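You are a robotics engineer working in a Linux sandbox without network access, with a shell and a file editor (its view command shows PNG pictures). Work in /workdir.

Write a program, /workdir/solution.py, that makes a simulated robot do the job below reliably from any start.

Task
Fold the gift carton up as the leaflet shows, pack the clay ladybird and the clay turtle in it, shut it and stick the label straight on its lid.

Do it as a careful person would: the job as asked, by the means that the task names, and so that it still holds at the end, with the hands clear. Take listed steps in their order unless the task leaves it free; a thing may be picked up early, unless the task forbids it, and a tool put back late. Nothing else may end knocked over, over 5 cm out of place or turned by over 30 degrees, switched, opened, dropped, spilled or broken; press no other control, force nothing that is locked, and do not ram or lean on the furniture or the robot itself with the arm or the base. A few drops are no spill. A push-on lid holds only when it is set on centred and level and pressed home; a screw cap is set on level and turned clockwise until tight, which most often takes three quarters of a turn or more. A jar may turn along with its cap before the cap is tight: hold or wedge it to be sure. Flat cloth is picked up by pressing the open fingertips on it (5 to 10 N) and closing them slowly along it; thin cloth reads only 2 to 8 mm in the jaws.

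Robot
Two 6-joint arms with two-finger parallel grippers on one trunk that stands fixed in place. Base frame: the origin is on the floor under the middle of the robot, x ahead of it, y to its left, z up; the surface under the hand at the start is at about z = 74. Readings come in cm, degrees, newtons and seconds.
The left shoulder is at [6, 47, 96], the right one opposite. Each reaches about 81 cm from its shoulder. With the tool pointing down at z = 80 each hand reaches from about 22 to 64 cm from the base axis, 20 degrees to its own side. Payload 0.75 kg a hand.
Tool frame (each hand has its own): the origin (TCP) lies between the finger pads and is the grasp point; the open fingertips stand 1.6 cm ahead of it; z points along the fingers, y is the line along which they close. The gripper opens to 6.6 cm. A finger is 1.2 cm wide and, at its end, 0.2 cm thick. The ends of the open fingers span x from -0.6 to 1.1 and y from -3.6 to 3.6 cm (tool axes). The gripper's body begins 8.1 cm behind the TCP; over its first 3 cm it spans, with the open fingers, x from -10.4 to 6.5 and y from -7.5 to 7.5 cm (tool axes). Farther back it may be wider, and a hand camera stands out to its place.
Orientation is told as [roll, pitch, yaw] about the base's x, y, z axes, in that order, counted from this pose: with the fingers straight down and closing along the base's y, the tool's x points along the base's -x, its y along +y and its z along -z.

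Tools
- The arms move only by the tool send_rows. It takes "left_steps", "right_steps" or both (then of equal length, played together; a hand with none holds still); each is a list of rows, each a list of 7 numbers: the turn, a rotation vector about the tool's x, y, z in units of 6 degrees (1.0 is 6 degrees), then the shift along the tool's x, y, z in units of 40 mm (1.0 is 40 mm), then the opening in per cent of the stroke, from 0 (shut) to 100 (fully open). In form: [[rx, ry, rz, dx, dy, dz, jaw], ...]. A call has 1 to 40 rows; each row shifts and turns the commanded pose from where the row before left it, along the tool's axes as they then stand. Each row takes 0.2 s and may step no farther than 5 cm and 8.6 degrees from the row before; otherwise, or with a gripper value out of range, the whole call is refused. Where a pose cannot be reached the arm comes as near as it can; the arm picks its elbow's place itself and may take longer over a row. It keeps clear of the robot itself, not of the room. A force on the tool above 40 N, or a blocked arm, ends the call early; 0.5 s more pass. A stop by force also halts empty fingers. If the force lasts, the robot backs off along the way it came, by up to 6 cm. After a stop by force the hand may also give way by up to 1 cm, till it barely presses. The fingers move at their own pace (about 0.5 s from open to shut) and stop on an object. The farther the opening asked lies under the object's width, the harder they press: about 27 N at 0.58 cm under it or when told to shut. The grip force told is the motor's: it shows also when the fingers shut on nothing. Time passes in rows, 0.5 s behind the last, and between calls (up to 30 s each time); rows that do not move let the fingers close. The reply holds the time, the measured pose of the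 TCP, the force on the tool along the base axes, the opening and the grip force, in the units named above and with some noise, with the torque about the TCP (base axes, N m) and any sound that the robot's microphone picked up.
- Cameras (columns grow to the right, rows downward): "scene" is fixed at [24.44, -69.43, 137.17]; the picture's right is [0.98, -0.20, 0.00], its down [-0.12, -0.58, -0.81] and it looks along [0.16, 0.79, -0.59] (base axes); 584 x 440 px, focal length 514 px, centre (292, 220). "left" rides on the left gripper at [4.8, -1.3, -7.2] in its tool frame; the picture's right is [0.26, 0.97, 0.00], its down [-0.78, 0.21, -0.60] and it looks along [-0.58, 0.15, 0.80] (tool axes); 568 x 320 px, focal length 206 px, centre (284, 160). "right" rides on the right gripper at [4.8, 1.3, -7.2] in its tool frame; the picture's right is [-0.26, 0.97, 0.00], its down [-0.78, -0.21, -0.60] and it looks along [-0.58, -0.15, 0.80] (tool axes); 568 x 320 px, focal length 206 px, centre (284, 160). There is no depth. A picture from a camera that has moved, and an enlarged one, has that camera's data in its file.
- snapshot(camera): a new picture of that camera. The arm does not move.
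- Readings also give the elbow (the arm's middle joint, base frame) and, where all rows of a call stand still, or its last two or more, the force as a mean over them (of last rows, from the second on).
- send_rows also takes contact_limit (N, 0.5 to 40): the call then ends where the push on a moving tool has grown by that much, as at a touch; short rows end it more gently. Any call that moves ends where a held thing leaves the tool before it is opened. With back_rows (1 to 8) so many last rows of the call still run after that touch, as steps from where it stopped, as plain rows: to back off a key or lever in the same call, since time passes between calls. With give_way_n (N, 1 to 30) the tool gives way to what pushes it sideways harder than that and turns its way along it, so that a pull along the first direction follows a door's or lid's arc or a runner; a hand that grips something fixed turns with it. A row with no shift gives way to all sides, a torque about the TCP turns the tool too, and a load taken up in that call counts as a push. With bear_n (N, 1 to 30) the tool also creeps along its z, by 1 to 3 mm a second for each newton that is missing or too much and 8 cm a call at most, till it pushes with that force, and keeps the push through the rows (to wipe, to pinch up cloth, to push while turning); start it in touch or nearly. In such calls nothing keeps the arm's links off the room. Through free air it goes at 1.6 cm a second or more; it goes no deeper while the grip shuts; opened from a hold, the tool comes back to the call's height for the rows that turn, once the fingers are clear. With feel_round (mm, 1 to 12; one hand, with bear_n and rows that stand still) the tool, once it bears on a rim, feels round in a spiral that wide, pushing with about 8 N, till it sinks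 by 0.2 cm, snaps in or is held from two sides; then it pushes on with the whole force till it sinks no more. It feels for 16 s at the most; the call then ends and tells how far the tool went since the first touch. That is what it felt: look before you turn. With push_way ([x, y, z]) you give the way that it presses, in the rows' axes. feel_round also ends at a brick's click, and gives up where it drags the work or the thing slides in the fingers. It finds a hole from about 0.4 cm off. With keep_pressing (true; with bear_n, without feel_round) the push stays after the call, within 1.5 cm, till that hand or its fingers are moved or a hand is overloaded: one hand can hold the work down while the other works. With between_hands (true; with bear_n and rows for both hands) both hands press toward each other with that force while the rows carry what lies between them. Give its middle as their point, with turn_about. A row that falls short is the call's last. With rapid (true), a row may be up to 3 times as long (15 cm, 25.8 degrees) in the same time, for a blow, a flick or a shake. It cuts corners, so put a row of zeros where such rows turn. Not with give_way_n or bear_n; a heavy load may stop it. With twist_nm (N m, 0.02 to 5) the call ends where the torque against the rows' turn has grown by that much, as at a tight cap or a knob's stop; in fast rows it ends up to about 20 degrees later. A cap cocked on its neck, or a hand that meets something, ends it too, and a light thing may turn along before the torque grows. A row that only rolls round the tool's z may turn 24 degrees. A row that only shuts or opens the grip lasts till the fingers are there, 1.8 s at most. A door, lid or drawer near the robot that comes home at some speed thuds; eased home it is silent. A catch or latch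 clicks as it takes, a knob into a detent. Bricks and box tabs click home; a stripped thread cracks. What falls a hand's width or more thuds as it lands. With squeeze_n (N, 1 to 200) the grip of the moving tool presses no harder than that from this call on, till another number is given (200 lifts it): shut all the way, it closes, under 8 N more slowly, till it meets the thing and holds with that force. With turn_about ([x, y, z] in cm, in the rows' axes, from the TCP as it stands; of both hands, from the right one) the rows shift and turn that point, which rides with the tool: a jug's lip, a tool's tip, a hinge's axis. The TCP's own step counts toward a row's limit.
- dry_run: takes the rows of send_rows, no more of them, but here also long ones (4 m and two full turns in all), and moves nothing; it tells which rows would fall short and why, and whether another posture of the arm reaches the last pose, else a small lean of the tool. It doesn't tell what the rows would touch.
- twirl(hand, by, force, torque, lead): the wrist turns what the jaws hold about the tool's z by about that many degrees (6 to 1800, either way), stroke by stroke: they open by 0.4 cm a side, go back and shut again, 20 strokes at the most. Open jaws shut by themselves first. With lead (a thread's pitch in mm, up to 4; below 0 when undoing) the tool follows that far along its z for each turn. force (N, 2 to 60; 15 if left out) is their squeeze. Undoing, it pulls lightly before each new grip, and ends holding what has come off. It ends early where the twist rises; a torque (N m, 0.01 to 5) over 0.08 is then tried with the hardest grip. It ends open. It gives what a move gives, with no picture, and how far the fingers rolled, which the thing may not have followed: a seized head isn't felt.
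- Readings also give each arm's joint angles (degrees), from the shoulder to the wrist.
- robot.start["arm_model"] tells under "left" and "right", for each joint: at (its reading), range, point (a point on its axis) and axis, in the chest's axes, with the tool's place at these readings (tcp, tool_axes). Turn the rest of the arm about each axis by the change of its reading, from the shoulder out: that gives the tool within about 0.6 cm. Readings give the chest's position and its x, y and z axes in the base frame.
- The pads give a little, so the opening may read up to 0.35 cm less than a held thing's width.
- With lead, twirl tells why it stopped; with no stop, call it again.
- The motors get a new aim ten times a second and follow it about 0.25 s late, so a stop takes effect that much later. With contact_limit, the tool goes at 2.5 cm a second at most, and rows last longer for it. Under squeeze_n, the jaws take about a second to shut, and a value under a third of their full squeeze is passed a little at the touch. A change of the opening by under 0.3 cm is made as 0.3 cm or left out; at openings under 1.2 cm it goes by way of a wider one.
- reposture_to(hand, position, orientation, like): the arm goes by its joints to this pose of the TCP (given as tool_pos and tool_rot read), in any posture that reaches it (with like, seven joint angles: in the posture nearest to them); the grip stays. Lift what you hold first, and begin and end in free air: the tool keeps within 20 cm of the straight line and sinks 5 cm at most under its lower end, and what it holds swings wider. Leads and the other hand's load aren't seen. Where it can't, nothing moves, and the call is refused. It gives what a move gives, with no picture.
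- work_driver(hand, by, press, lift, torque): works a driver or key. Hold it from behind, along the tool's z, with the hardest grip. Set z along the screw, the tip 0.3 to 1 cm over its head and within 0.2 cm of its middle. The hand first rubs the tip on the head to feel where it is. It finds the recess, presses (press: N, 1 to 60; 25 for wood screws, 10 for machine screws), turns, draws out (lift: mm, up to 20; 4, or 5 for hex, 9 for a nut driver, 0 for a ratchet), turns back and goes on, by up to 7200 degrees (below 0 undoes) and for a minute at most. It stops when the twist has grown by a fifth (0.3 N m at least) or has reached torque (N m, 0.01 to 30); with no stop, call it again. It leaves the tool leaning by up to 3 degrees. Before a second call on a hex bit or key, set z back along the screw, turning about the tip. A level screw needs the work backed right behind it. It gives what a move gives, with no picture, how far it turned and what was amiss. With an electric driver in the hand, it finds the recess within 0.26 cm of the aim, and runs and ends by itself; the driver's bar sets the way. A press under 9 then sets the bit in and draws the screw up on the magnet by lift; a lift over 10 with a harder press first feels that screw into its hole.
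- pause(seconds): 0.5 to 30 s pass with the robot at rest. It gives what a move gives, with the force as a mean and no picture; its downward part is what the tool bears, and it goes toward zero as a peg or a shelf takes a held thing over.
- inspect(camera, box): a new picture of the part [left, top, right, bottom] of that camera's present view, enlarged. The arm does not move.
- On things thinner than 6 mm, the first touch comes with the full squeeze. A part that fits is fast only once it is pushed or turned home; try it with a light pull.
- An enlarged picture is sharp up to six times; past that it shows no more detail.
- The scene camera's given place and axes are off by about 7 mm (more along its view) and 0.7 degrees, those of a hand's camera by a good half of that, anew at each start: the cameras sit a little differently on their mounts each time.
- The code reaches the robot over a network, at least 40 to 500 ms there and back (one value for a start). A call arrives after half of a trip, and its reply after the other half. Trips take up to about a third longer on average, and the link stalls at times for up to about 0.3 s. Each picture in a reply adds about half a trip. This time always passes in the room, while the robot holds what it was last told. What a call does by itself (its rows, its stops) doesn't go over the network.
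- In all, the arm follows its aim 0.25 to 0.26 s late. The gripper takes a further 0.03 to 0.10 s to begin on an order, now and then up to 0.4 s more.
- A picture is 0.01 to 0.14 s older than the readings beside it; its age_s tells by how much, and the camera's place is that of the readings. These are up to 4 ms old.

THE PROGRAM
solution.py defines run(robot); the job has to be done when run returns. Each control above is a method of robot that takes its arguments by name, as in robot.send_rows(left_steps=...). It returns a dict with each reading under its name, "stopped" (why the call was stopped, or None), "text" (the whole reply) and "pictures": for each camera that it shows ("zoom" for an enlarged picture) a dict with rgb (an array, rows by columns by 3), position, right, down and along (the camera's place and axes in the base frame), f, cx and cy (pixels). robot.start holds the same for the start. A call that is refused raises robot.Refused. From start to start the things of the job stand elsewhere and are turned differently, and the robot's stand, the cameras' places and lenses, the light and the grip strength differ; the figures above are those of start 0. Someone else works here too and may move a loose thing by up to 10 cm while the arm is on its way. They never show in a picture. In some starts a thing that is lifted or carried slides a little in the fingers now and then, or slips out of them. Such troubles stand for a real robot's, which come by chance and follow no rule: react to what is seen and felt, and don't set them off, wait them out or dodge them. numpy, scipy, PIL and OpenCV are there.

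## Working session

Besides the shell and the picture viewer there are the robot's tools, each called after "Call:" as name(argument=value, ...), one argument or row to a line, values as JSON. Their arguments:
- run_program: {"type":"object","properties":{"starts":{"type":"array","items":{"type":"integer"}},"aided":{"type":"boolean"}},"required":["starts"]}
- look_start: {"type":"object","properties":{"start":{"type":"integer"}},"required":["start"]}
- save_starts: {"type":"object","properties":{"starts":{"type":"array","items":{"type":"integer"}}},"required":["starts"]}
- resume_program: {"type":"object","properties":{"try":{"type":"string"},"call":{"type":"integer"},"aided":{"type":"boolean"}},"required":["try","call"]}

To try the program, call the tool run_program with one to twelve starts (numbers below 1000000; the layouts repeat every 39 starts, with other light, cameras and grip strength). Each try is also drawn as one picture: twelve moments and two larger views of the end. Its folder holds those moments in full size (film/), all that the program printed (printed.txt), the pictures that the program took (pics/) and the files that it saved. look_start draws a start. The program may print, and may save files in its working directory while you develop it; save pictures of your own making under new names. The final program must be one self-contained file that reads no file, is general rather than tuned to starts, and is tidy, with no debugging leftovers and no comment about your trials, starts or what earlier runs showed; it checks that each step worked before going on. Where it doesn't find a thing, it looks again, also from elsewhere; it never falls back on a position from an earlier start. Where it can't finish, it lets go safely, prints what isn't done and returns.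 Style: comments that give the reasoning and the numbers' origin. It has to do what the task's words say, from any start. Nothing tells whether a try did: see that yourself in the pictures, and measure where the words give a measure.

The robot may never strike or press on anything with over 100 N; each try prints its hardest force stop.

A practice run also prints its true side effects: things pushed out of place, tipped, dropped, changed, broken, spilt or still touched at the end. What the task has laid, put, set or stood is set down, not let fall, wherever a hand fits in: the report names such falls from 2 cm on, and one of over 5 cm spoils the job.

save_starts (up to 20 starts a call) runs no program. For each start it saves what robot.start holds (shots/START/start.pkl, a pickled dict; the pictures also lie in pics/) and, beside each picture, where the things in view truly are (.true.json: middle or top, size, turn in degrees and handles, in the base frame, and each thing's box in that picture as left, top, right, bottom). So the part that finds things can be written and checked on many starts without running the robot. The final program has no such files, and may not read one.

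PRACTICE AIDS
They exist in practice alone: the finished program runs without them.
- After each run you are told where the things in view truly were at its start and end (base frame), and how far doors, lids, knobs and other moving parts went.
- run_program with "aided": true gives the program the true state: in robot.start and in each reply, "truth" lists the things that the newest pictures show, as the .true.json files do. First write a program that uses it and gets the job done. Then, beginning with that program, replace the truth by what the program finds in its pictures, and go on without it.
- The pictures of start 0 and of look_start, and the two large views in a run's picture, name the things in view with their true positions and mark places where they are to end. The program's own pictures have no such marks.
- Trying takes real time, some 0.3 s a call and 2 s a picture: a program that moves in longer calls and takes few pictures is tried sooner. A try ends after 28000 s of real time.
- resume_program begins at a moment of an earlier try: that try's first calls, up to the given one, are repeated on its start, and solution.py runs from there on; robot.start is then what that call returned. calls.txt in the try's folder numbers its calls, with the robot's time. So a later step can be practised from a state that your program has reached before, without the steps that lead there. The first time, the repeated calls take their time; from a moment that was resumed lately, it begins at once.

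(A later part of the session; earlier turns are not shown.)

```bash
cd /workdir/src; cat core.py
```

```text
import re
from contextlib import suppress
from functools import partial

import cv2
import numpy as np
from scipy import ndimage
from scipy.optimize import least_squares
from scipy.spatial.transform import Rotation

# Lengths are in cm and angles in degrees throughout.
HANDS = ("left", "right")
SIDE = {"left": 1.0, "right": -1.0}
OTHER = {"left": "right", "right": "left"}


class Failed(Exception):
    """A step did not work and there is no safe way to go on with it."""


class Upset(Exception):
    """A move was stopped or a thing left the fingers; the step is worth another try after a fresh look."""


def vec(*numbers):
    return np.array(numbers, float)


def unit(v):
    return v / np.linalg.norm(v)


def cos(angle):
    return np.cos(np.radians(angle))


def sin(angle):
    return np.sin(np.radians(angle))


def atan2(y, x):
    return np.degrees(np.arctan2(y, x))


def acos(value):
    return np.degrees(np.arccos(np.clip(value, -1, 1)))


def rot_x(a):
    return np.array([[1, 0, 0], [0, cos(a), -sin(a)], [0, sin(a), cos(a)]])


def rot_y(a):
    return np.array([[cos(a), 0, sin(a)], [0, 1, 0], [-sin(a), 0, cos(a)]])


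def rot_z(a):
    return np.array([[cos(a), -sin(a), 0], [sin(a), cos(a), 0], [0, 0, 1]])


def rot_vec(v):
    return Rotation.from_rotvec(v, degrees=True).as_matrix()


def turn_of(R):
    return Rotation.from_matrix(R).as_rotvec(degrees=True)


UP = vec(0, 0, 1)

# ---------------------------------------------------------------------------------------------
# The arms
# ---------------------------------------------------------------------------------------------

FINGERS_DOWN = np.diag([-1.0, 1.0, -1.0])
# Link lengths as robot.start["arm_model"] gives them.
UPPER_ARM = vec(5.955, 0, 30.0)
FOREARM = 30.0
WRIST_TO_TCP = 19.97
# The middle of the fingers' 1 cm wide end in the tool frame. All poses below are poses of this point.
TIP = vec(0.3, 0, 1.6)
# The joints' ranges, less what their commands may lead by.
LOWEST, HIGHEST = vec(-170, -100, 15, -168, -102, -170), vec(170, 68.5, 174, 168, 123, 170)
STROKE = 6.6
ROW_TIME = 0.2
# How far each joint stays behind its command through friction, as its readings show in free air; at shoulder
# and elbow it grows with each cm of the lever that the arm's weight has, and so does their sag.
DEAD_BAND = vec(0.11, 0.14, 0.20, 0.18, 0.18, 0.20)
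DEAD_BAND_PER_CM = vec(0, 0.017, 0.007, 0, 0, 0)
SAG_PER_CM = vec(0, 0.028, 0.014, 0, 0, 0)
# The joints' stiffness in N m per radian. The waist and the rolling joints are by far the softest, so a plain
# command into a thing makes the fingers skid sideways; a push is therefore worked out joint by joint.
STIFFNESS = vec(43, 265, 227, 10, 37, 10)


def aim(heading, lean, roll=0.0):
    """Fingers leaning from straight down towards a heading; at roll 0 the jaws close level."""
    return rot_z(heading) @ rot_y(-lean) @ rot_z(roll) @ FINGERS_DOWN


class Pose:
    """Where the fingertips are, how the tool is turned, how far the jaws are open, and the push (N) they give."""

    def __init__(self, p, R, gap=0.0, push=(0, 0, 0)):
        self.p, self.R, self.gap, self.push = np.array(p, float), R, gap, np.array(push, float)

    def shifted(self, by):
        return Pose(self.p + by, self.R, self.gap)

    def opened(self, gap):
        return Pose(self.p, self.R, gap)

    def towards(self, other, part):
        return Pose(self.p + part * (other.p - self.p), self.R @ rot_vec(part * turn_of(self.R.T @ other.R)),
                    self.gap + part * (other.gap - self.gap), self.push + part * (other.push - self.push))

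    def least_rows_to(self, other):
        """A row may go 5 cm and 8.6 degrees."""
        return 1 + int(max(np.linalg.norm(other.p - self.p) / 4.8, np.linalg.norm(turn_of(self.R.T @ other.R)) / 8.4))

    def rows_to(self, other, speed):
        """Rows for an even pace; a sideways newton winds the command up by about 1 cm and 2 degrees."""
        push = np.linalg.norm((other.push - self.push) * vec(1, 1, 0.25))
        return int(np.ceil(max(np.linalg.norm(other.p - self.p) / (speed * ROW_TIME),
                               (np.linalg.norm(turn_of(self.R.T @ other.R)) + 2.5 * push) / 6.0,
                               abs(other.gap - self.gap) / (2 * speed * ROW_TIME), 1) - 0.05))


class Arm:
    """One arm: its kinematics, the errors of its readings, and the command that it was last given."""

    def __init__(self, name, start):
        self.name = name
        self.shoulder = vec(*start["chest position"]) + vec(*start["arm_model"][name]["point"][1])
        p, R = self.tcp_read(start)
        camera = Camera(start["pictures"][name])
        self.mount = R.T @ (camera.p - p), R.T @ camera.R
        # Joint zeros (6), shift and turn of the camera's mount (6), shift and turn of the shoulder (6).
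        self.errors = np.zeros(18)
        self.command = Pose(p, R, STROKE)
        self.joints = self.joints_read(start)
        self.gap = STROKE
        self.push = np.zeros(3)
        self.sense = np.zeros(6)
        # For each joint: how much of the usual friction and sag it has, and a steady miss; and their covariance.
        self.habits = np.tile(vec(1, 1, 0), (6, 1))
        self.doubts = np.tile(np.diag(vec(0.25, 0.3, 0.12) ** 2), (6, 1, 1))
        self.lead = np.zeros(6)
        self.holding = False
        self.balance = np.ones(3, np.float32)  # undoes the camera's colour cast

    def tcp_read(self, reply):
        turn = Rotation.from_euler("xyz", reply[self.name + "_tool_rot"], degrees=True).as_matrix()
        return vec(*reply[self.name + "_tool_pos"]), turn @ FINGERS_DOWN

    def joints_read(self, reply):
        """Taken from the pose, which is read more finely than the joints are."""
        return self.inverse(*self.tcp_read(reply), reply[self.name + "_joint angles"][5] < 0)

    def forward(self, q):
        upper = rot_z(q[0]) @ rot_y(q[1])
        fore = upper @ rot_y(q[2])
        R = fore @ rot_z(q[3]) @ rot_y(q[4]) @ rot_z(q[5])
        return self.shoulder + upper @ UPPER_ARM + FOREARM * fore[:, 2] + WRIST_TO_TCP * R[:, 2], R

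    def wind_up(self, q, push):
        """How far each joint must be commanded past its place for the fingertips to give this push."""
        upper = rot_z(q[0]) @ rot_y(q[1])
        fore = upper @ rot_y(q[2])
        elbow = self.shoulder + upper @ UPPER_ARM
        wrist = elbow + FOREARM * fore[:, 2]
        p, R = self.forward(q)
        axes = np.array([UP, upper[:, 1], upper[:, 1], fore[:, 2], (fore @ rot_z(q[3]))[:, 1], R[:, 2]])
        levers = (p + R @ TIP - np.array([self.shoulder, self.shoulder, elbow, wrist, wrist, wrist])) / 100
        return np.degrees(np.cross(axes, levers) @ push / STIFFNESS)

    def inverse(self, p, R, cocked):
        """The elbow-up posture. The wrist bends down as at the start, or is cocked up for a hand that lies flat."""
        wrist = p - WRIST_TO_TCP * R[:, 2] - self.shoulder
        far, upper, crank = np.linalg.norm(wrist), np.linalg.norm(UPPER_ARM), atan2(UPPER_ARM[0], UPPER_ARM[2])
        waist = atan2(wrist[1], wrist[0])
        shoulder = acos(wrist[2] / far) - acos((upper ** 2 + far ** 2 - FOREARM ** 2) / (2 * upper * far)) - crank
        elbow = acos((far ** 2 - upper ** 2 - FOREARM ** 2) / (2 * upper * FOREARM)) + crank
        M = (rot_z(waist) @ rot_y(shoulder + elbow)).T @ R
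        s = -1 if cocked else 1
        # A roll just past half a turn is counted on the side from which each hand comes to it in this job.
        seam = 180 - 15 * SIDE[self.name]
        roll = (atan2(s * M[2, 1], -s * M[2, 0]) + seam) % 360 - seam
        return vec(waist, shoulder, elbow, atan2(s * M[1, 2], s * M[0, 2]), s * acos(M[2, 2]), roll)

    def tcp_true(self, q, errors=None):
        e = self.errors if errors is None else errors
        p, R = self.forward(q + e[:6])
        tilt = rot_vec(e[15:])
        return self.shoulder + tilt @ (p - self.shoulder) + e[12:15], tilt @ R

    def pose_at(self, q, gap, push=(0, 0, 0)):
        p, R = self.tcp_true(q)
        return Pose(p + R @ TIP, R, gap, push)

    def joints_for(self, pose, cocked=None):
        """The joint readings at which the fingertips truly have this pose; the wrist stays as it is unless told."""
        cocked = self.joints[4] < 0 if cocked is None else cocked
        tilt = rot_vec(self.errors[15:])
        p = self.shoulder + tilt.T @ (pose.p - pose.R @ TIP - self.errors[12:15] - self.shoulder)
        return self.inverse(p, tilt.T @ pose.R, cocked) - self.errors[:6]

    def joints_of_picture(self, camera):
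        R = camera.R @ self.mount[1].T
        return self.inverse(camera.p - R @ self.mount[0], R, self.joints[4] < 0)

    def camera_at(self, q, errors=None):
        e = self.errors if errors is None else errors
        p, R = self.tcp_true(q, e)
        return p + R @ (self.mount[0] + e[6:9]), R @ rot_vec(e[9:12]) @ self.mount[1]

    def heading_to(self, p):
        return atan2(p[1] - self.shoulder[1], p[0] - self.shoulder[0])

    def reaches(self, pose, cocked=None):
        """Within the joints' ranges, and clear of the stretched elbow and the straight wrist."""
        q = self.joints_for(pose, cocked)
        return np.all((LOWEST < q) & (q < HIGHEST)) and q[2] > 25 and abs(q[4]) > 10

    def parked(self, end):
        """Joints with the arm drawn up and the wrist nearly straight, its rolls half way to those of the end."""
        rolls = (self.joints + end) / 2
        return vec(-30 * SIDE[self.name], -10, 115, rolls[3], 14 * np.sign(self.joints[4]), rolls[5])

    @property
    def goal(self):
        return self.pose_at(self.joints, self.gap, self.push)

    def lag_terms(self):
        """For each joint, what friction, sag and a steady miss would each ask to be added to its command."""
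        q = self.joints
        fore, hand = FOREARM * sin(q[1] + q[2]), WRIST_TO_TCP * (rot_z(-q[0]) @ self.forward(q)[1])[0, 2]
        levers = vec(0, (rot_y(q[1]) @ UPPER_ARM)[0] + 0.7 * fore + 0.2 * hand, fore + 0.3 * hand, 0, 0, 0)
        return np.c_[(DEAD_BAND + DEAD_BAND_PER_CM * abs(levers)) * self.sense, -SAG_PER_CM * levers, np.ones(6)]

    def forget_place(self):
        """The steady miss belongs to a posture; after a long way it is as unknown as at first."""
        self.habits[:, 2] = self.doubts[:, 2, :] = self.doubts[:, :, 2] = 0
        self.doubts += np.diag(vec(0.04, 0.03, 0.15) ** 2)

    def learn(self, reply):
        """At rest in free air: a Kalman step on the habits, where a joint's rest scatters by 0.12 degrees."""
        misses = np.clip(self.joints - self.joints_read(reply), -1.5, 1.5)
        for terms, needed, habit, doubt in zip(self.lag_terms(), self.lead + misses, self.habits, self.doubts):
            gain = doubt @ terms / (terms @ doubt @ terms + 0.12 ** 2)
            habit += gain * (needed - terms @ habit)
            doubt -= 0.8 * np.outer(gain, terms @ doubt)
        return misses

    def command_for(self, q, gap, push):
        """Takes the next goal. Each joint is led by its dead band in the sense that it moves, and held up."""
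        q = np.clip(q, LOWEST, HIGHEST)
        self.sense = np.clip(self.sense + (q - self.joints) / 0.08, -1, 1)
        self.joints, self.gap, self.push = q, gap, push
        self.lead = (self.lag_terms() * self.habits).sum(1)
        return Pose(*self.forward(np.clip(q + self.lead + self.wind_up(q, push), LOWEST - 1, HIGHEST + 1)), gap)

    def row_to(self, command):
        last, self.command = self.command, command
        row = [*(turn_of(last.R.T @ command.R) / 6), *(last.R.T @ (command.p - last.p) / 4),
               np.clip(100 * command.gap / STROKE, 0, 100)]
        return [float(number) for number in row]

    def stay(self, reply):
        """Gives up the goal and takes the place where the arm is instead."""
        self.joints, self.sense, self.push = self.joints_read(reply), np.zeros(6), np.zeros(3)


class Hands:
    """Moves both arms in true coordinates and takes pictures whose camera places are corrected."""

    def __init__(self, robot):
        self.robot = robot
        self.reply = robot.start
        self.arms = {name: Arm(name, robot.start) for name in HANDS}
        self.clicks = 0

    def pin_commands(self):
        """Rows count from the last command, which is only roughly known at the start and after a stop."""
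        for hand, arm in self.arms.items():
            held_up = arm.joints_read(self.reply) + (arm.lag_terms() * arm.habits)[:, 1:].sum(1)
            try:
                self.reposture(hand, held_up)
            except self.robot.Refused:
                arm.command = Pose(*arm.forward(held_up), arm.gap)

    def call(self, control, **arguments):
        reply = getattr(self.robot, control)(**arguments)
        if "left_tool_pos" in reply:
            self.reply = reply
        self.clicks += reply["text"].count("click")
        return reply

    def goal(self, hand):
        return self.arms[hand].goal

    def pose(self, hand):
        arm = self.arms[hand]
        return arm.pose_at(arm.joints_read(self.reply), self.reply[hand + "_finger_gap"])

    def lag(self, hand):
        """How far the fingertips are held off their goal: the arm is soft, so this is our sense of touch."""
        return self.pose(hand).p - self.goal(hand).p

    def play(self, ways, hold=0, **options):
        """Plays lists of (joints, gap, push) for the hands together; a hand with no list keeps its goal."""
        count = max(len(way) for way in ways.values()) + hold
        ways = {hand: ways.get(hand, [(arm.joints, arm.gap, arm.push)]) for hand, arm in self.arms.items()}
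        done, restarts = 0, 0
        while done < count:
            rows, marks = {hand: [] for hand in HANDS}, []
            while done < count and len(marks) < 34:
                commands = {hand: self.arms[hand].command_for(*way[min(done, len(way) - 1)])
                            for hand, way in ways.items()}
                parts = max(self.arms[hand].command.least_rows_to(commands[hand]) for hand in HANDS)
                for left in range(parts, 0, -1):
                    marks.append(done)
                    for hand, arm in self.arms.items():
                        rows[hand].append(arm.row_to(arm.command.towards(commands[hand], 1 / left)))
                done += 1
            reply = self.call("send_rows", left_steps=rows["left"], right_steps=rows["right"], **options)
            stop = reply["stopped"] or ("out of reach" if "out of reach" in reply["text"] else "")
            if not stop:
                continue
            self.pin_commands()
            # Card that slides between the closing jaws, as it should in a pinch, is also told as lost.
            lost = re.search(r"row (\d+) \((left|right) hand\): the held thing left", reply["text"])
            if lost and not self.arms[lost[2]].holding and restarts < 4:
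                done, restarts = marks[min(int(lost[1]), len(marks)) - 1], restarts + 1
                continue
            for arm in self.arms.values():
                arm.stay(reply)
            raise Upset(stop)

    def move(self, paths, speed=8.0, **options):
        """Straight lines through the poses {hand: pose or list}; the hands pass their n-th poses together."""
        paths = {hand: path if isinstance(path, list) else [path] for hand, path in paths.items()}
        here = {hand: self.goal(hand) for hand in paths}
        ways = {hand: [] for hand in paths}
        for index in range(max(len(path) for path in paths.values())):
            there = {hand: path[min(index, len(path) - 1)] for hand, path in paths.items()}
            count = max(here[hand].rows_to(there[hand], speed) for hand in paths)
            for hand in paths:
                between = [here[hand].towards(there[hand], (k + 1) / count) for k in range(count)]
                ways[hand] += [(self.arms[hand].joints_for(pose), pose.gap, pose.push) for pose in between]
            here = there
        self.play(ways, **options)

    def jaws(self, hand, gap, squeeze=200):
        """Opens or shuts one hand on the spot; returns the opening that it came to."""
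        arm = self.arms[hand]
        arm.gap = arm.command.gap = gap
        self.call("send_rows", squeeze_n=squeeze, **{hand + "_steps": [arm.row_to(arm.command)] * 2})
        return self.reply[hand + "_finger_gap"]

    def turn_joints(self, ends, gaps, speed=20.0, **options):
        count = 1.0
        for hand, end in ends.items():
            arm = self.arms[hand]
            marks = [arm.forward(arm.joints + part * (end - arm.joints)) for part in np.linspace(0, 1, 13)]
            for (p, R), (next_p, next_R) in zip(marks, marks[1:]):
                count = max(count, 12 * np.linalg.norm(next_p - p) / (speed * ROW_TIME),
                            12 * np.linalg.norm(turn_of(R.T @ next_R)) / 6.2)
        parts = np.linspace(0, 1, int(np.ceil(count)) + 1)[1:]
        ways = {}
        for hand, end in ends.items():
            q, gap = self.arms[hand].joints, self.arms[hand].gap
            ways[hand] = [(q + part * (end - q), gap + part * (gaps[hand] - gap), np.zeros(3)) for part in parts]
        self.play(ways, **options)

    def swing(self, poses, speed=20.0, cocked=()):
        """Through free air by the joints, so that a wrist never turns the short way into its end stop."""
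        ends = {hand: self.arms[hand].joints_for(pose, hand in cocked) for hand, pose in poses.items()}
        gaps = {hand: pose.gap for hand, pose in poses.items()}
        # Rows cannot take a wrist through its straight posture; that is done high up, by a short reposture.
        flips = {hand: self.arms[hand].parked(end) for hand, end in ends.items()
                 if end[4] * self.arms[hand].joints[4] < 0}
        if flips:
            self.turn_joints(flips, gaps, speed)
        for hand, q in flips.items():
            self.arms[hand].joints = q * vec(1, 1, 1, 1, -1, 1)
            self.reposture(hand, self.arms[hand].joints)
        self.turn_joints(ends, gaps, speed, hold=3)
        for hand in poses:
            self.arms[hand].forget_place()
            self.arms[hand].learn(self.reply)

    def reposture(self, hand, q):
        arm = self.arms[hand]
        p, R = arm.forward(q)
        mirror = -SIDE[hand]  # the left arm reads its waist and rolls the other way round
        like = [mirror * q[0], q[1], 0.0, q[2], mirror * q[3], q[4], mirror * q[5]]
        self.call("reposture_to", hand=hand, position=p.tolist(), like=[float(angle) for angle in like],
                  orientation=Rotation.from_matrix(R @ FINGERS_DOWN).as_euler("xyz", degrees=True).tolist())
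        arm.command = Pose(p, R, arm.gap)

    def settle(self, poses, within=0.2):
        """A move in free air, then a nudge for each joint that misses, till the fingertips are on their goal."""
        self.move(poses, hold=2)
        for _ in range(3):
            off = [hand for hand in poses if np.linalg.norm(self.lag(hand)) > within]
            if not off:
                return
            for hand in off:
                arm = self.arms[hand]
                misses = arm.learn(self.reply)
                arm.sense = np.where(abs(misses) > 0.08, np.sign(misses), arm.sense)
            self.move({hand: self.goal(hand) for hand in off}, hold=1)

    def look(self, name, box=None):
        if box is None:
            camera = Camera(self.call("snapshot", camera=name)["pictures"][name])
        else:
            camera = Camera(self.call("inspect", camera=name, box=[int(b) for b in box])["pictures"]["zoom"])
        if name in self.arms:
            arm = self.arms[name]
            camera.joints = arm.joints_of_picture(camera)
            camera.p, camera.R = arm.camera_at(camera.joints)
            camera.rgb = camera.rgb * arm.balance
            camera.hidden = camera.mask(finger_hulls(self.pose(name)))
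        return camera
```

```bash
cd /workdir/src; cat see.py carton.py
```

```text
# ---------------------------------------------------------------------------------------------
# Pictures
# ---------------------------------------------------------------------------------------------

class Camera:
    """A picture with the place of the camera that took it."""

    def __init__(self, picture):
        self.rgb = np.asarray(picture["rgb"], np.float32)
        self.p = vec(*picture["position"])
        u, _, v = np.linalg.svd(np.stack([picture["right"], picture["down"], picture["along"]], 1))
        self.R = u @ v
        self.f = float(picture["f"])
        self.centre = vec(picture["cx"], picture["cy"]) - 0.5
        self.joints = None
        self.hidden = np.zeros(self.rgb.shape[:2], np.uint8)

    def project(self, points, place=None):
        p, R = place or (self.p, self.R)
        local = (points - p) @ R
        return self.centre + self.f * local[..., :2] / np.maximum(local[..., 2:], 1e-3)

    def rays(self, pixels):
        pixels = np.asarray(pixels, float)
        return np.concatenate([(pixels - self.centre) / self.f, np.ones(pixels.shape[:-1] + (1,))], -1) @ self.R.T

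    def on_level(self, pixels, z):
        rays = self.rays(pixels)
        return self.p + rays * (z - self.p[2]) / rays[..., 2:]

    def colours(self, pixels):
        """Colours at a two-dimensional array of pixels; black outside the picture."""
        pixels = np.clip(pixels, -10, 5000).astype(np.float32)
        return cv2.remap(self.rgb, pixels[..., 0], pixels[..., 1], cv2.INTER_LINEAR)

    def mask(self, solids):
        """The pixels that show any of these convex solids, each given by its corners."""
        mask = np.zeros(self.rgb.shape[:2], np.uint8)
        corners = np.clip(np.round(16 * self.project(np.concatenate(solids))), -1e5, 1e5).astype(np.int32)
        for part in np.split(corners, np.cumsum([len(solid) for solid in solids[:-1]])):
            cv2.fillConvexPoly(mask, cv2.convexHull(part), 1, shift=4)
        return mask


def finger_hulls(pose):
    """The fingers as wedges, a little too large: they grow from 1 by 0.2 cm to 5.5 by 2.2 cm over 6.5 cm."""
    corners = [(x, y, 0.15) for x in (-0.7, 0.7) for y in (-0.15, 0.4)]
    corners += [(x, y, -6.5) for x in (-3.3, 3.0) for y in (0, 3.2)]
    return [((corners + vec(0, pose.gap / 2, 0)) * vec(1, s, 1)) @ pose.R.T + pose.p for s in (1, -1)]


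def is_pink(colours):
    r, g, b = np.moveaxis(colours, -1, 0)
    return (r > 1.17 * g) & (r < 2.1 * g) & (b > 0.88 * g) & (r > 1.05 * b) & (r > 40)


def is_blue(colours):
    r, g, b = np.moveaxis(colours, -1, 0)
    return (b > 1.15 * r) & (g > 1.03 * r) & (b > 35)


# ---------------------------------------------------------------------------------------------
# The flat blank, which is also the target that the arms are calibrated on
# ---------------------------------------------------------------------------------------------

BOARD = 74.6
CARD = 0.3
CARD_COLOUR = vec(1.40, 1, 1.03)  # red and blue against green, in a camera without a cast
HALF_OUTLINE = [
    (-9.65, 0), (-9.96, 0.75), (-10.7, 1.08), (-10.7, 8.1), (-10.5, 8.15), (-10.4, 10.05), (-8.95, 12.48),
    (-5.6, 12.48), (-5.17, 12.05), (-5.0, 12.05), (-5.0, 14.35), (-4.58, 14.4), (-4.25, 20.62), (-1.05, 20.62),
    (-0.8, 20.95), (0.8, 20.95), (1.05, 20.62), (4.25, 20.62), (4.58, 14.4), (5.0, 14.35), (5.0, 12.05),
    (5.17, 12.05), (5.6, 12.48), (8.95, 12.48), (10.45, 10.05), (10.6, 8.2), (10.85, 8.1), (10.95, 7.3),
    (11.2, 8.2), (11.55, 9.0), (12.05, 9.7), (12.85, 10.55), (14.15, 11.6), (15.0, 12.22), (17.9, 12.22),
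    (19.65, 7.35), (20.3, 7.35), (20.4, 6.8), (23.5, 6.8), (24.2, 6.65), (24.93, 6.15), (25.43, 5.4), (25.6, 4.7)]
OUTLINE = np.array(HALF_OUTLINE + [(x, -y) for x, y in HALF_OUTLINE[:0:-1]])


class Frame:
    """The carton's place: origin on the board under the middle of its floor, x towards the lid, y to the left."""

    def __init__(self, x, y, yaw, tilt=0.0, lift=0.0):
        """In a hand, the carton may be lifted, and tilted about its back crease so that its front rises."""
        self.x, self.y, self.yaw, self.tilt, self.lift = x, y, yaw, tilt, lift
        self.R = rot_z(yaw) @ rot_y(tilt)
        self.origin = vec(x, y, BOARD + lift) + (rot_z(yaw) - self.R) @ vec(4.9, 0, CARD / 2)

    @property
    def numbers(self):
        return vec(self.x, self.y, self.yaw, self.tilt, self.lift)

    def point(self, local):
        return np.asarray(local, float) @ self.R.T + self.origin

    def local(self, point):
        return (point - self.origin) @ self.R

    def pose(self, local, R, gap=0.0, push=(0, 0, 0)):
        return Pose(self.point(local), self.R @ R, gap, self.R @ push)


def outline_marks():
    """Points every 3.5 mm along the straight parts of the blank's upper edge, with their outward normals."""
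    points, normals = [], []
    for a, b in zip(OUTLINE, np.roll(OUTLINE, -1, 0)):
        length = np.linalg.norm(b - a)
        if length > 0.75:
            along = (b - a) / length
            for s in np.linspace(0.3, length - 0.3, int(length / 0.35)):
                points.append([*(a + s * along), CARD])
                normals.append([-along[1], along[0], 0])
    return np.array(points), np.array(normals)


MARKS, MARK_NORMALS = outline_marks()


def find_blank(cameras):
    """Matches the blank's shape, pink with blue around it, on a plan view made from the pictures."""
    cell = 0.5
    xs, ys = np.arange(-5, 85, cell), np.arange(-60, 60, cell)
    grid = np.stack([*np.meshgrid(xs, ys), np.full((len(ys), len(xs)), BOARD + CARD)], -1)
    seen = [camera.colours(camera.project(grid)) for camera in cameras]
    plan = np.clip(sum(1.0 * is_pink(colours) - 1.0 * is_blue(colours) for colours in seen), -1, 1)
    best = 0.0, None
    for yaw in range(-20, 21, 2):
        shape = np.zeros((121, 121), np.uint8)
        cv2.fillPoly(shape, [np.round(OUTLINE @ rot_z(yaw)[:2, :2].T / cell + 60).astype(np.int32)], 1)
        template = 2.0 * shape - cv2.dilate(shape, np.ones((13, 13), np.uint8))
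        scores = cv2.matchTemplate(plan.astype(np.float32), template.astype(np.float32), cv2.TM_CCORR)
        row, column = np.unravel_index(scores.argmax(), scores.shape)
        score = scores.max() / np.abs(template).sum()
        if score > best[0]:
            best = score, Frame(xs[column + 60], ys[row + 60], yaw)
    return best[1] if best[0] > 0.25 else None


def blank_edges(camera, place, frame, reach):
    """Seeks the step from pink to blue within so many pixels of each mark: (which marks, where, normals)."""
    points, normals = frame.point(MARKS), MARK_NORMALS @ frame.R.T
    pixels = camera.project(points, place)
    across = (camera.project(points + 0.05 * np.cross(normals, UP), place) - pixels)[:, ::-1] * vec(1, -1)
    across /= np.linalg.norm(across, axis=1, keepdims=True) + 1e-9
    across *= np.sign((across * (camera.project(points + 0.05 * normals, place) - pixels)).sum(1))[:, None]
    steps = np.arange(-reach - 5, reach + 5.1, 0.5)
    colours = camera.colours(pixels[:, None] + steps[None, :, None] * across[:, None])
    fall = -ndimage.gaussian_filter1d(colours[..., 0] - 0.5 * colours[..., 2], 1.5, axis=1, order=1)
    pink, blue = is_pink(colours), is_blue(colours)
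    fits = np.roll(pink, 5, 1) & np.roll(pink, 8, 1) & ~np.roll(pink, -8, 1)
    fits &= np.roll(blue, -6, 1) | np.roll(blue, -10, 1)
    fits[:, :10] = fits[:, -10:] = False
    scores = np.where(fits, fall, 0) * np.exp(-0.5 * (steps / reach) ** 2)
    found = np.flatnonzero(scores.max(1) > 1.5)
    peak = scores.argmax(1)[found]
    before, at, after = (fall[found, peak + k] for k in (-1, 0, 1))
    offset = steps[peak] + 0.5 * np.clip(0.5 * (before - after) / (before - 2 * at + after - 1e-9), -1, 1)
    return found, pixels[found] + offset[:, None] * across[found], across[found]


def edge_misses(camera, place, frame, edges):
    found, pixels, across = edges
    return ((camera.project(frame.point(MARKS[found]), place) - pixels) * across).sum(1)


def locate_camera(camera, frame):
    """The camera's place as the blank's outline shows it, and the edges; None where the outline does not fit."""
    starts = [(camera.p, camera.R)]
    seeming = find_blank([camera])
    if seeming is not None:
        starts.append((frame.point(seeming.local(camera.p)), frame.R @ seeming.R.T @ camera.R))
    best = 60, None
    for p, R in starts:
        def place(x):
            return p + x[:3], rot_vec(x[3:]) @ R

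        x = np.zeros(6)
        for reach in (30, 20, 12, 6, 3, 3):
            edges = blank_edges(camera, place(x), frame, reach)
            stiffness = vec(1, 1, 1, 0.4, 0.4, 0.4) * reach / 10
            x = least_squares(lambda x: np.r_[edge_misses(camera, place(x), frame, edges), x * stiffness], x,
                              loss="cauchy", f_scale=reach / 6, max_nfev=20).x
        close = abs(edge_misses(camera, place(x), frame, edges)) < 0.8
        if close.sum() > best[0] and close.mean() > 0.7:
            best = close.sum(), (place(x), edges)
    return best[1]


# The corners of the open fingertips that stand highest in a hand camera's picture, in the tool frame.
FINGER_CORNERS = np.array([[0.78, -3.38, 1.6], [0.78, 3.38, 1.6]])


def finger_corners(cameras, arm):
    """The fingers are what stays dark in all of a hand's pictures; returns the pixels of their corners."""
    bright = np.percentile([camera.rgb[..., 0] for camera in cameras], 85, axis=0).astype(np.float32)
    corners = []
    for guess, inward in zip(cameras[0].project(FINGER_CORNERS, arm.mount), (1, -1)):
        left, top = np.round(guess).astype(int) - 40
        patch = cv2.resize(bright[top:top + 80, left:left + 80], None, fx=4, fy=4, interpolation=cv2.INTER_CUBIC)
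        dark = patch < 0.5 * (np.percentile(patch, 2) + np.percentile(patch, 70))
        labels, count = ndimage.label(dark)
        rows, columns = np.nonzero(labels == 1 + np.argmax(ndimage.sum(dark, labels, range(1, count + 1))))
        k = np.argmin(rows - 0.4 * inward * columns)
        corners.append(vec(left, top) + (vec(columns[k], rows[k]) - 1.5) / 4)
    return np.array(corners)


# The spread to be expected of Arm.errors, from the robot's description.
ERROR_SPREAD = np.repeat([1.5, 2.5, 0.4, 0.4, 0.2, 0.4], 3)


def fit_arms(hands, frame, views, corners=None):
    """Fits both arms' errors and the blank's place to all (hand, camera, edges) at once; returns the place."""
    def misses(x):
        errors = dict(zip(HANDS, x[3:].reshape(2, 18)))
        # Neighbouring marks share their errors, so each counts for much less than its 0.3 pixel of noise.
        parts = [edge_misses(camera, hands.arms[hand].camera_at(camera.joints, errors[hand]), Frame(*x[:3]), edges)
                 for hand, camera, edges in views]
        parts = [0.5 * np.sign(part) * np.sqrt(np.log1p(part ** 2) + 0.05 * part ** 2) for part in parts]
        for hand, e in errors.items():
            parts.append(e / ERROR_SPREAD)
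            if corners:
                p, R = hands.arms[hand].mount
                camera = next(view[1] for view in views if view[0] == hand)
                miss = camera.project(FINGER_CORNERS, (p + e[6:9], rot_vec(e[9:12]) @ R)) - corners[hand]
                parts.append(2.0 * miss.ravel())
        return np.concatenate(parts)

    x = least_squares(misses, np.r_[frame.x, frame.y, frame.yaw, *(hands.arms[hand].errors for hand in HANDS)],
                      max_nfev=25).x
    for hand, errors in zip(HANDS, x[3:].reshape(2, 18)):
        hands.arms[hand].errors = errors
    return Frame(*x[:3])


# Views of the blank for the left hand (mirrored for the right): fingertips' place, heading against the arm's
# own, lean and roll. They differ in every joint, so that each joint's zero shows.
SURVEY = [((0, 6, 13), 0, 15, 0), ((8, 13, 12), 0, 35, -80), ((7, 3, 11), -25, 30, -130),
          ((2, 17, 10), -50, 30, -20), ((1, 4, 11), 35, 35, 60), ((6, 14, 14), 0, 0, -60)]


def calibrate(hands):
    """Finds the blank, and from pictures of it how far the arms and cameras are from what they read."""
    hands.pin_commands()
    frame = find_blank([Camera(picture) for picture in hands.robot.start["pictures"].values()])
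    if frame is None:
        hands.swing({hand: Pose(vec(30, 14 * SIDE[hand], 102), aim(0, -15), STROKE) for hand in HANDS})
        frame = find_blank([hands.look(name) for name in ("left", "right", "scene")])
    if frame is None:
        raise Failed("the flat carton was not found")
    views, pictures = [], {hand: [] for hand in HANDS}
    for index in range(len(SURVEY)):
        poses = {}
        for hand in HANDS:
            # The right hand takes the views in the opposite order: one hand is out while the other is in.
            (x, y, z), heading, lean, roll = SURVEY[index if hand == "left" else -1 - index]
            p = frame.point((x, y * SIDE[hand], z))
            poses[hand] = Pose(p, aim(hands.arms[hand].heading_to(p) + heading * SIDE[hand], lean, roll * SIDE[hand]),
                               STROKE)
            while not hands.arms[hand].reaches(poses[hand]) and abs(poses[hand].p[1]) < 40:
                poses[hand] = poses[hand].shifted(vec(0, SIDE[hand], 0))
        hands.swing(poses)
        for hand in HANDS:
            camera = hands.look(hand)
            pictures[hand].append(camera)
            located = locate_camera(camera, frame)
            if located:
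                views.append((hand, camera, located[1]))
        if index in (0, 2) and views:
            frame = fit_arms(hands, frame, views)
    if any(sum(view[0] == hand for view in views) < 3 for hand in HANDS):
        raise Failed("the hands' cameras did not see the flat carton well enough")
    frame = fit_arms(hands, frame, views, {hand: finger_corners(pictures[hand], hands.arms[hand]) for hand in HANDS})
    for hand in HANDS:
        card = np.concatenate([camera.colours((pixels - 4 * across)[None])[0]
                               for name, camera, (_, pixels, across) in views if name == hand])
        hands.arms[hand].balance = (CARD_COLOUR / np.median(card / card[:, 1:2], axis=0)).astype(np.float32)
    return frame


# ---------------------------------------------------------------------------------------------
# The carton as stiff panels on creases
# ---------------------------------------------------------------------------------------------

class Panel:
    """A panel of the flat blank: the panel that carries it, its crease and its outline."""

    def __init__(self, parent, out, crease, corners):
        self.parent = parent
        self.out = vec(*out, 0)
        self.axis = np.cross(self.out, UP)
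        self.pivot = crease * self.out + CARD / 2 * UP
        corners = np.array(corners, float)
        if cv2.contourArea(corners.astype(np.float32), oriented=True) < 0:
            corners = corners[::-1]
        self.corners = np.c_[corners, np.full(len(corners), CARD / 2)]
        self.solid = np.r_[self.corners - CARD / 2 * UP, self.corners + CARD / 2 * UP]


def make_panels():
    def about_x(half):
        return half + [(x, -y) for x, y in half[::-1] if y]

    def about_y(half):
        return half + [(-x, y) for x, y in half[::-1]]

    ear = [(5.1, 8.0), (5.17, 12.05), (5.6, 12.48), (8.95, 12.48), (10.42, 10.05), (10.55, 8.0)]
    wing = [(10.95, 7.2), (11.2, 8.2), (11.55, 9.0), (12.05, 9.7), (12.85, 10.55), (15.0, 12.22), (17.9, 12.22),
            (19.7, 7.2)]
    panels = {
        "floor": Panel(None, (1, 0), 0, about_x([(-4.9, 8.3), (4.9, 8.3)])),
        "front": Panel("floor", (-1, 0), 4.9,
                       about_x([(-4.9, 8.1), (-10.7, 8.1), (-10.7, 1.08), (-9.96, 0.75), (-9.65, 0)])),
        "back": Panel("floor", (1, 0), 4.9, about_x([(4.9, 8.1), (10.8, 8.1)])),
        "lid": Panel("back", (1, 0), 10.8, about_x([(10.8, 7.3), (20.3, 7.3)])),
        "tuck": Panel("lid", (1, 0), 20.3,
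                      about_x([(20.3, 6.8), (23.5, 6.8), (24.2, 6.65), (24.93, 6.15), (25.43, 5.4), (25.6, 4.7)]))}
    for side, s in SIDE.items():
        for name, parent, crease, corners in (
                ("front ear", "front", 8.0, [(-x, y) for x, y in ear]),
                ("back ear", "back", 8.0, ear),
                ("wing", "lid", 7.2, wing),
                ("outer", "floor", 8.3, about_y([(5.0, 8.3), (5.0, 14.2)])),
                ("rim", side + " outer", 14.2, about_y([(4.58, 14.2), (4.56, 14.87)])),
                ("inner", side + " rim", 14.87, about_y([(4.56, 14.87), (4.25, 20.62), (1.05, 20.62), (0.8, 20.95)]))):
            panels[side + " " + name] = Panel(parent, (0, s), crease, [(x, s * y) for x, y in corners])
    return panels


PANELS = make_panels()


class Carton:
    """Where the carton stands and how far each crease is folded."""

    def __init__(self, frame, angles=None):
        self.frame = frame
        self.angles = {**dict.fromkeys(PANELS, 0.0), **(angles or {})}

    def folded(self, angles):
        return Carton(self.frame, {**self.angles, **angles})

    def place(self, name):
        """(R, t) that take a point of the flat blank to where its panel now holds it, in the carton's frame."""
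        panel = PANELS[name]
        if panel.parent is None:
            return np.eye(3), np.zeros(3)
        R, t = self.place(panel.parent)
        fold = rot_vec(panel.axis * self.angles[name])
        return R @ fold, t + R @ (panel.pivot - fold @ panel.pivot)

    def spot(self, name, x, y, off=0.0):
        """A point of a panel, so far off its middle plane towards the carton's inside."""
        R, t = self.place(name)
        return R @ vec(x, y, CARD / 2 + off) + t

    def moved(self, *place):
        return Carton(Frame(*place), self.angles)

    def solids(self):
        """All panels' corners in the carton's frame."""
        places = {name: self.place(name) for name in PANELS}
        return [PANELS[name].solid @ R.T + t for name, (R, t) in places.items()]
```

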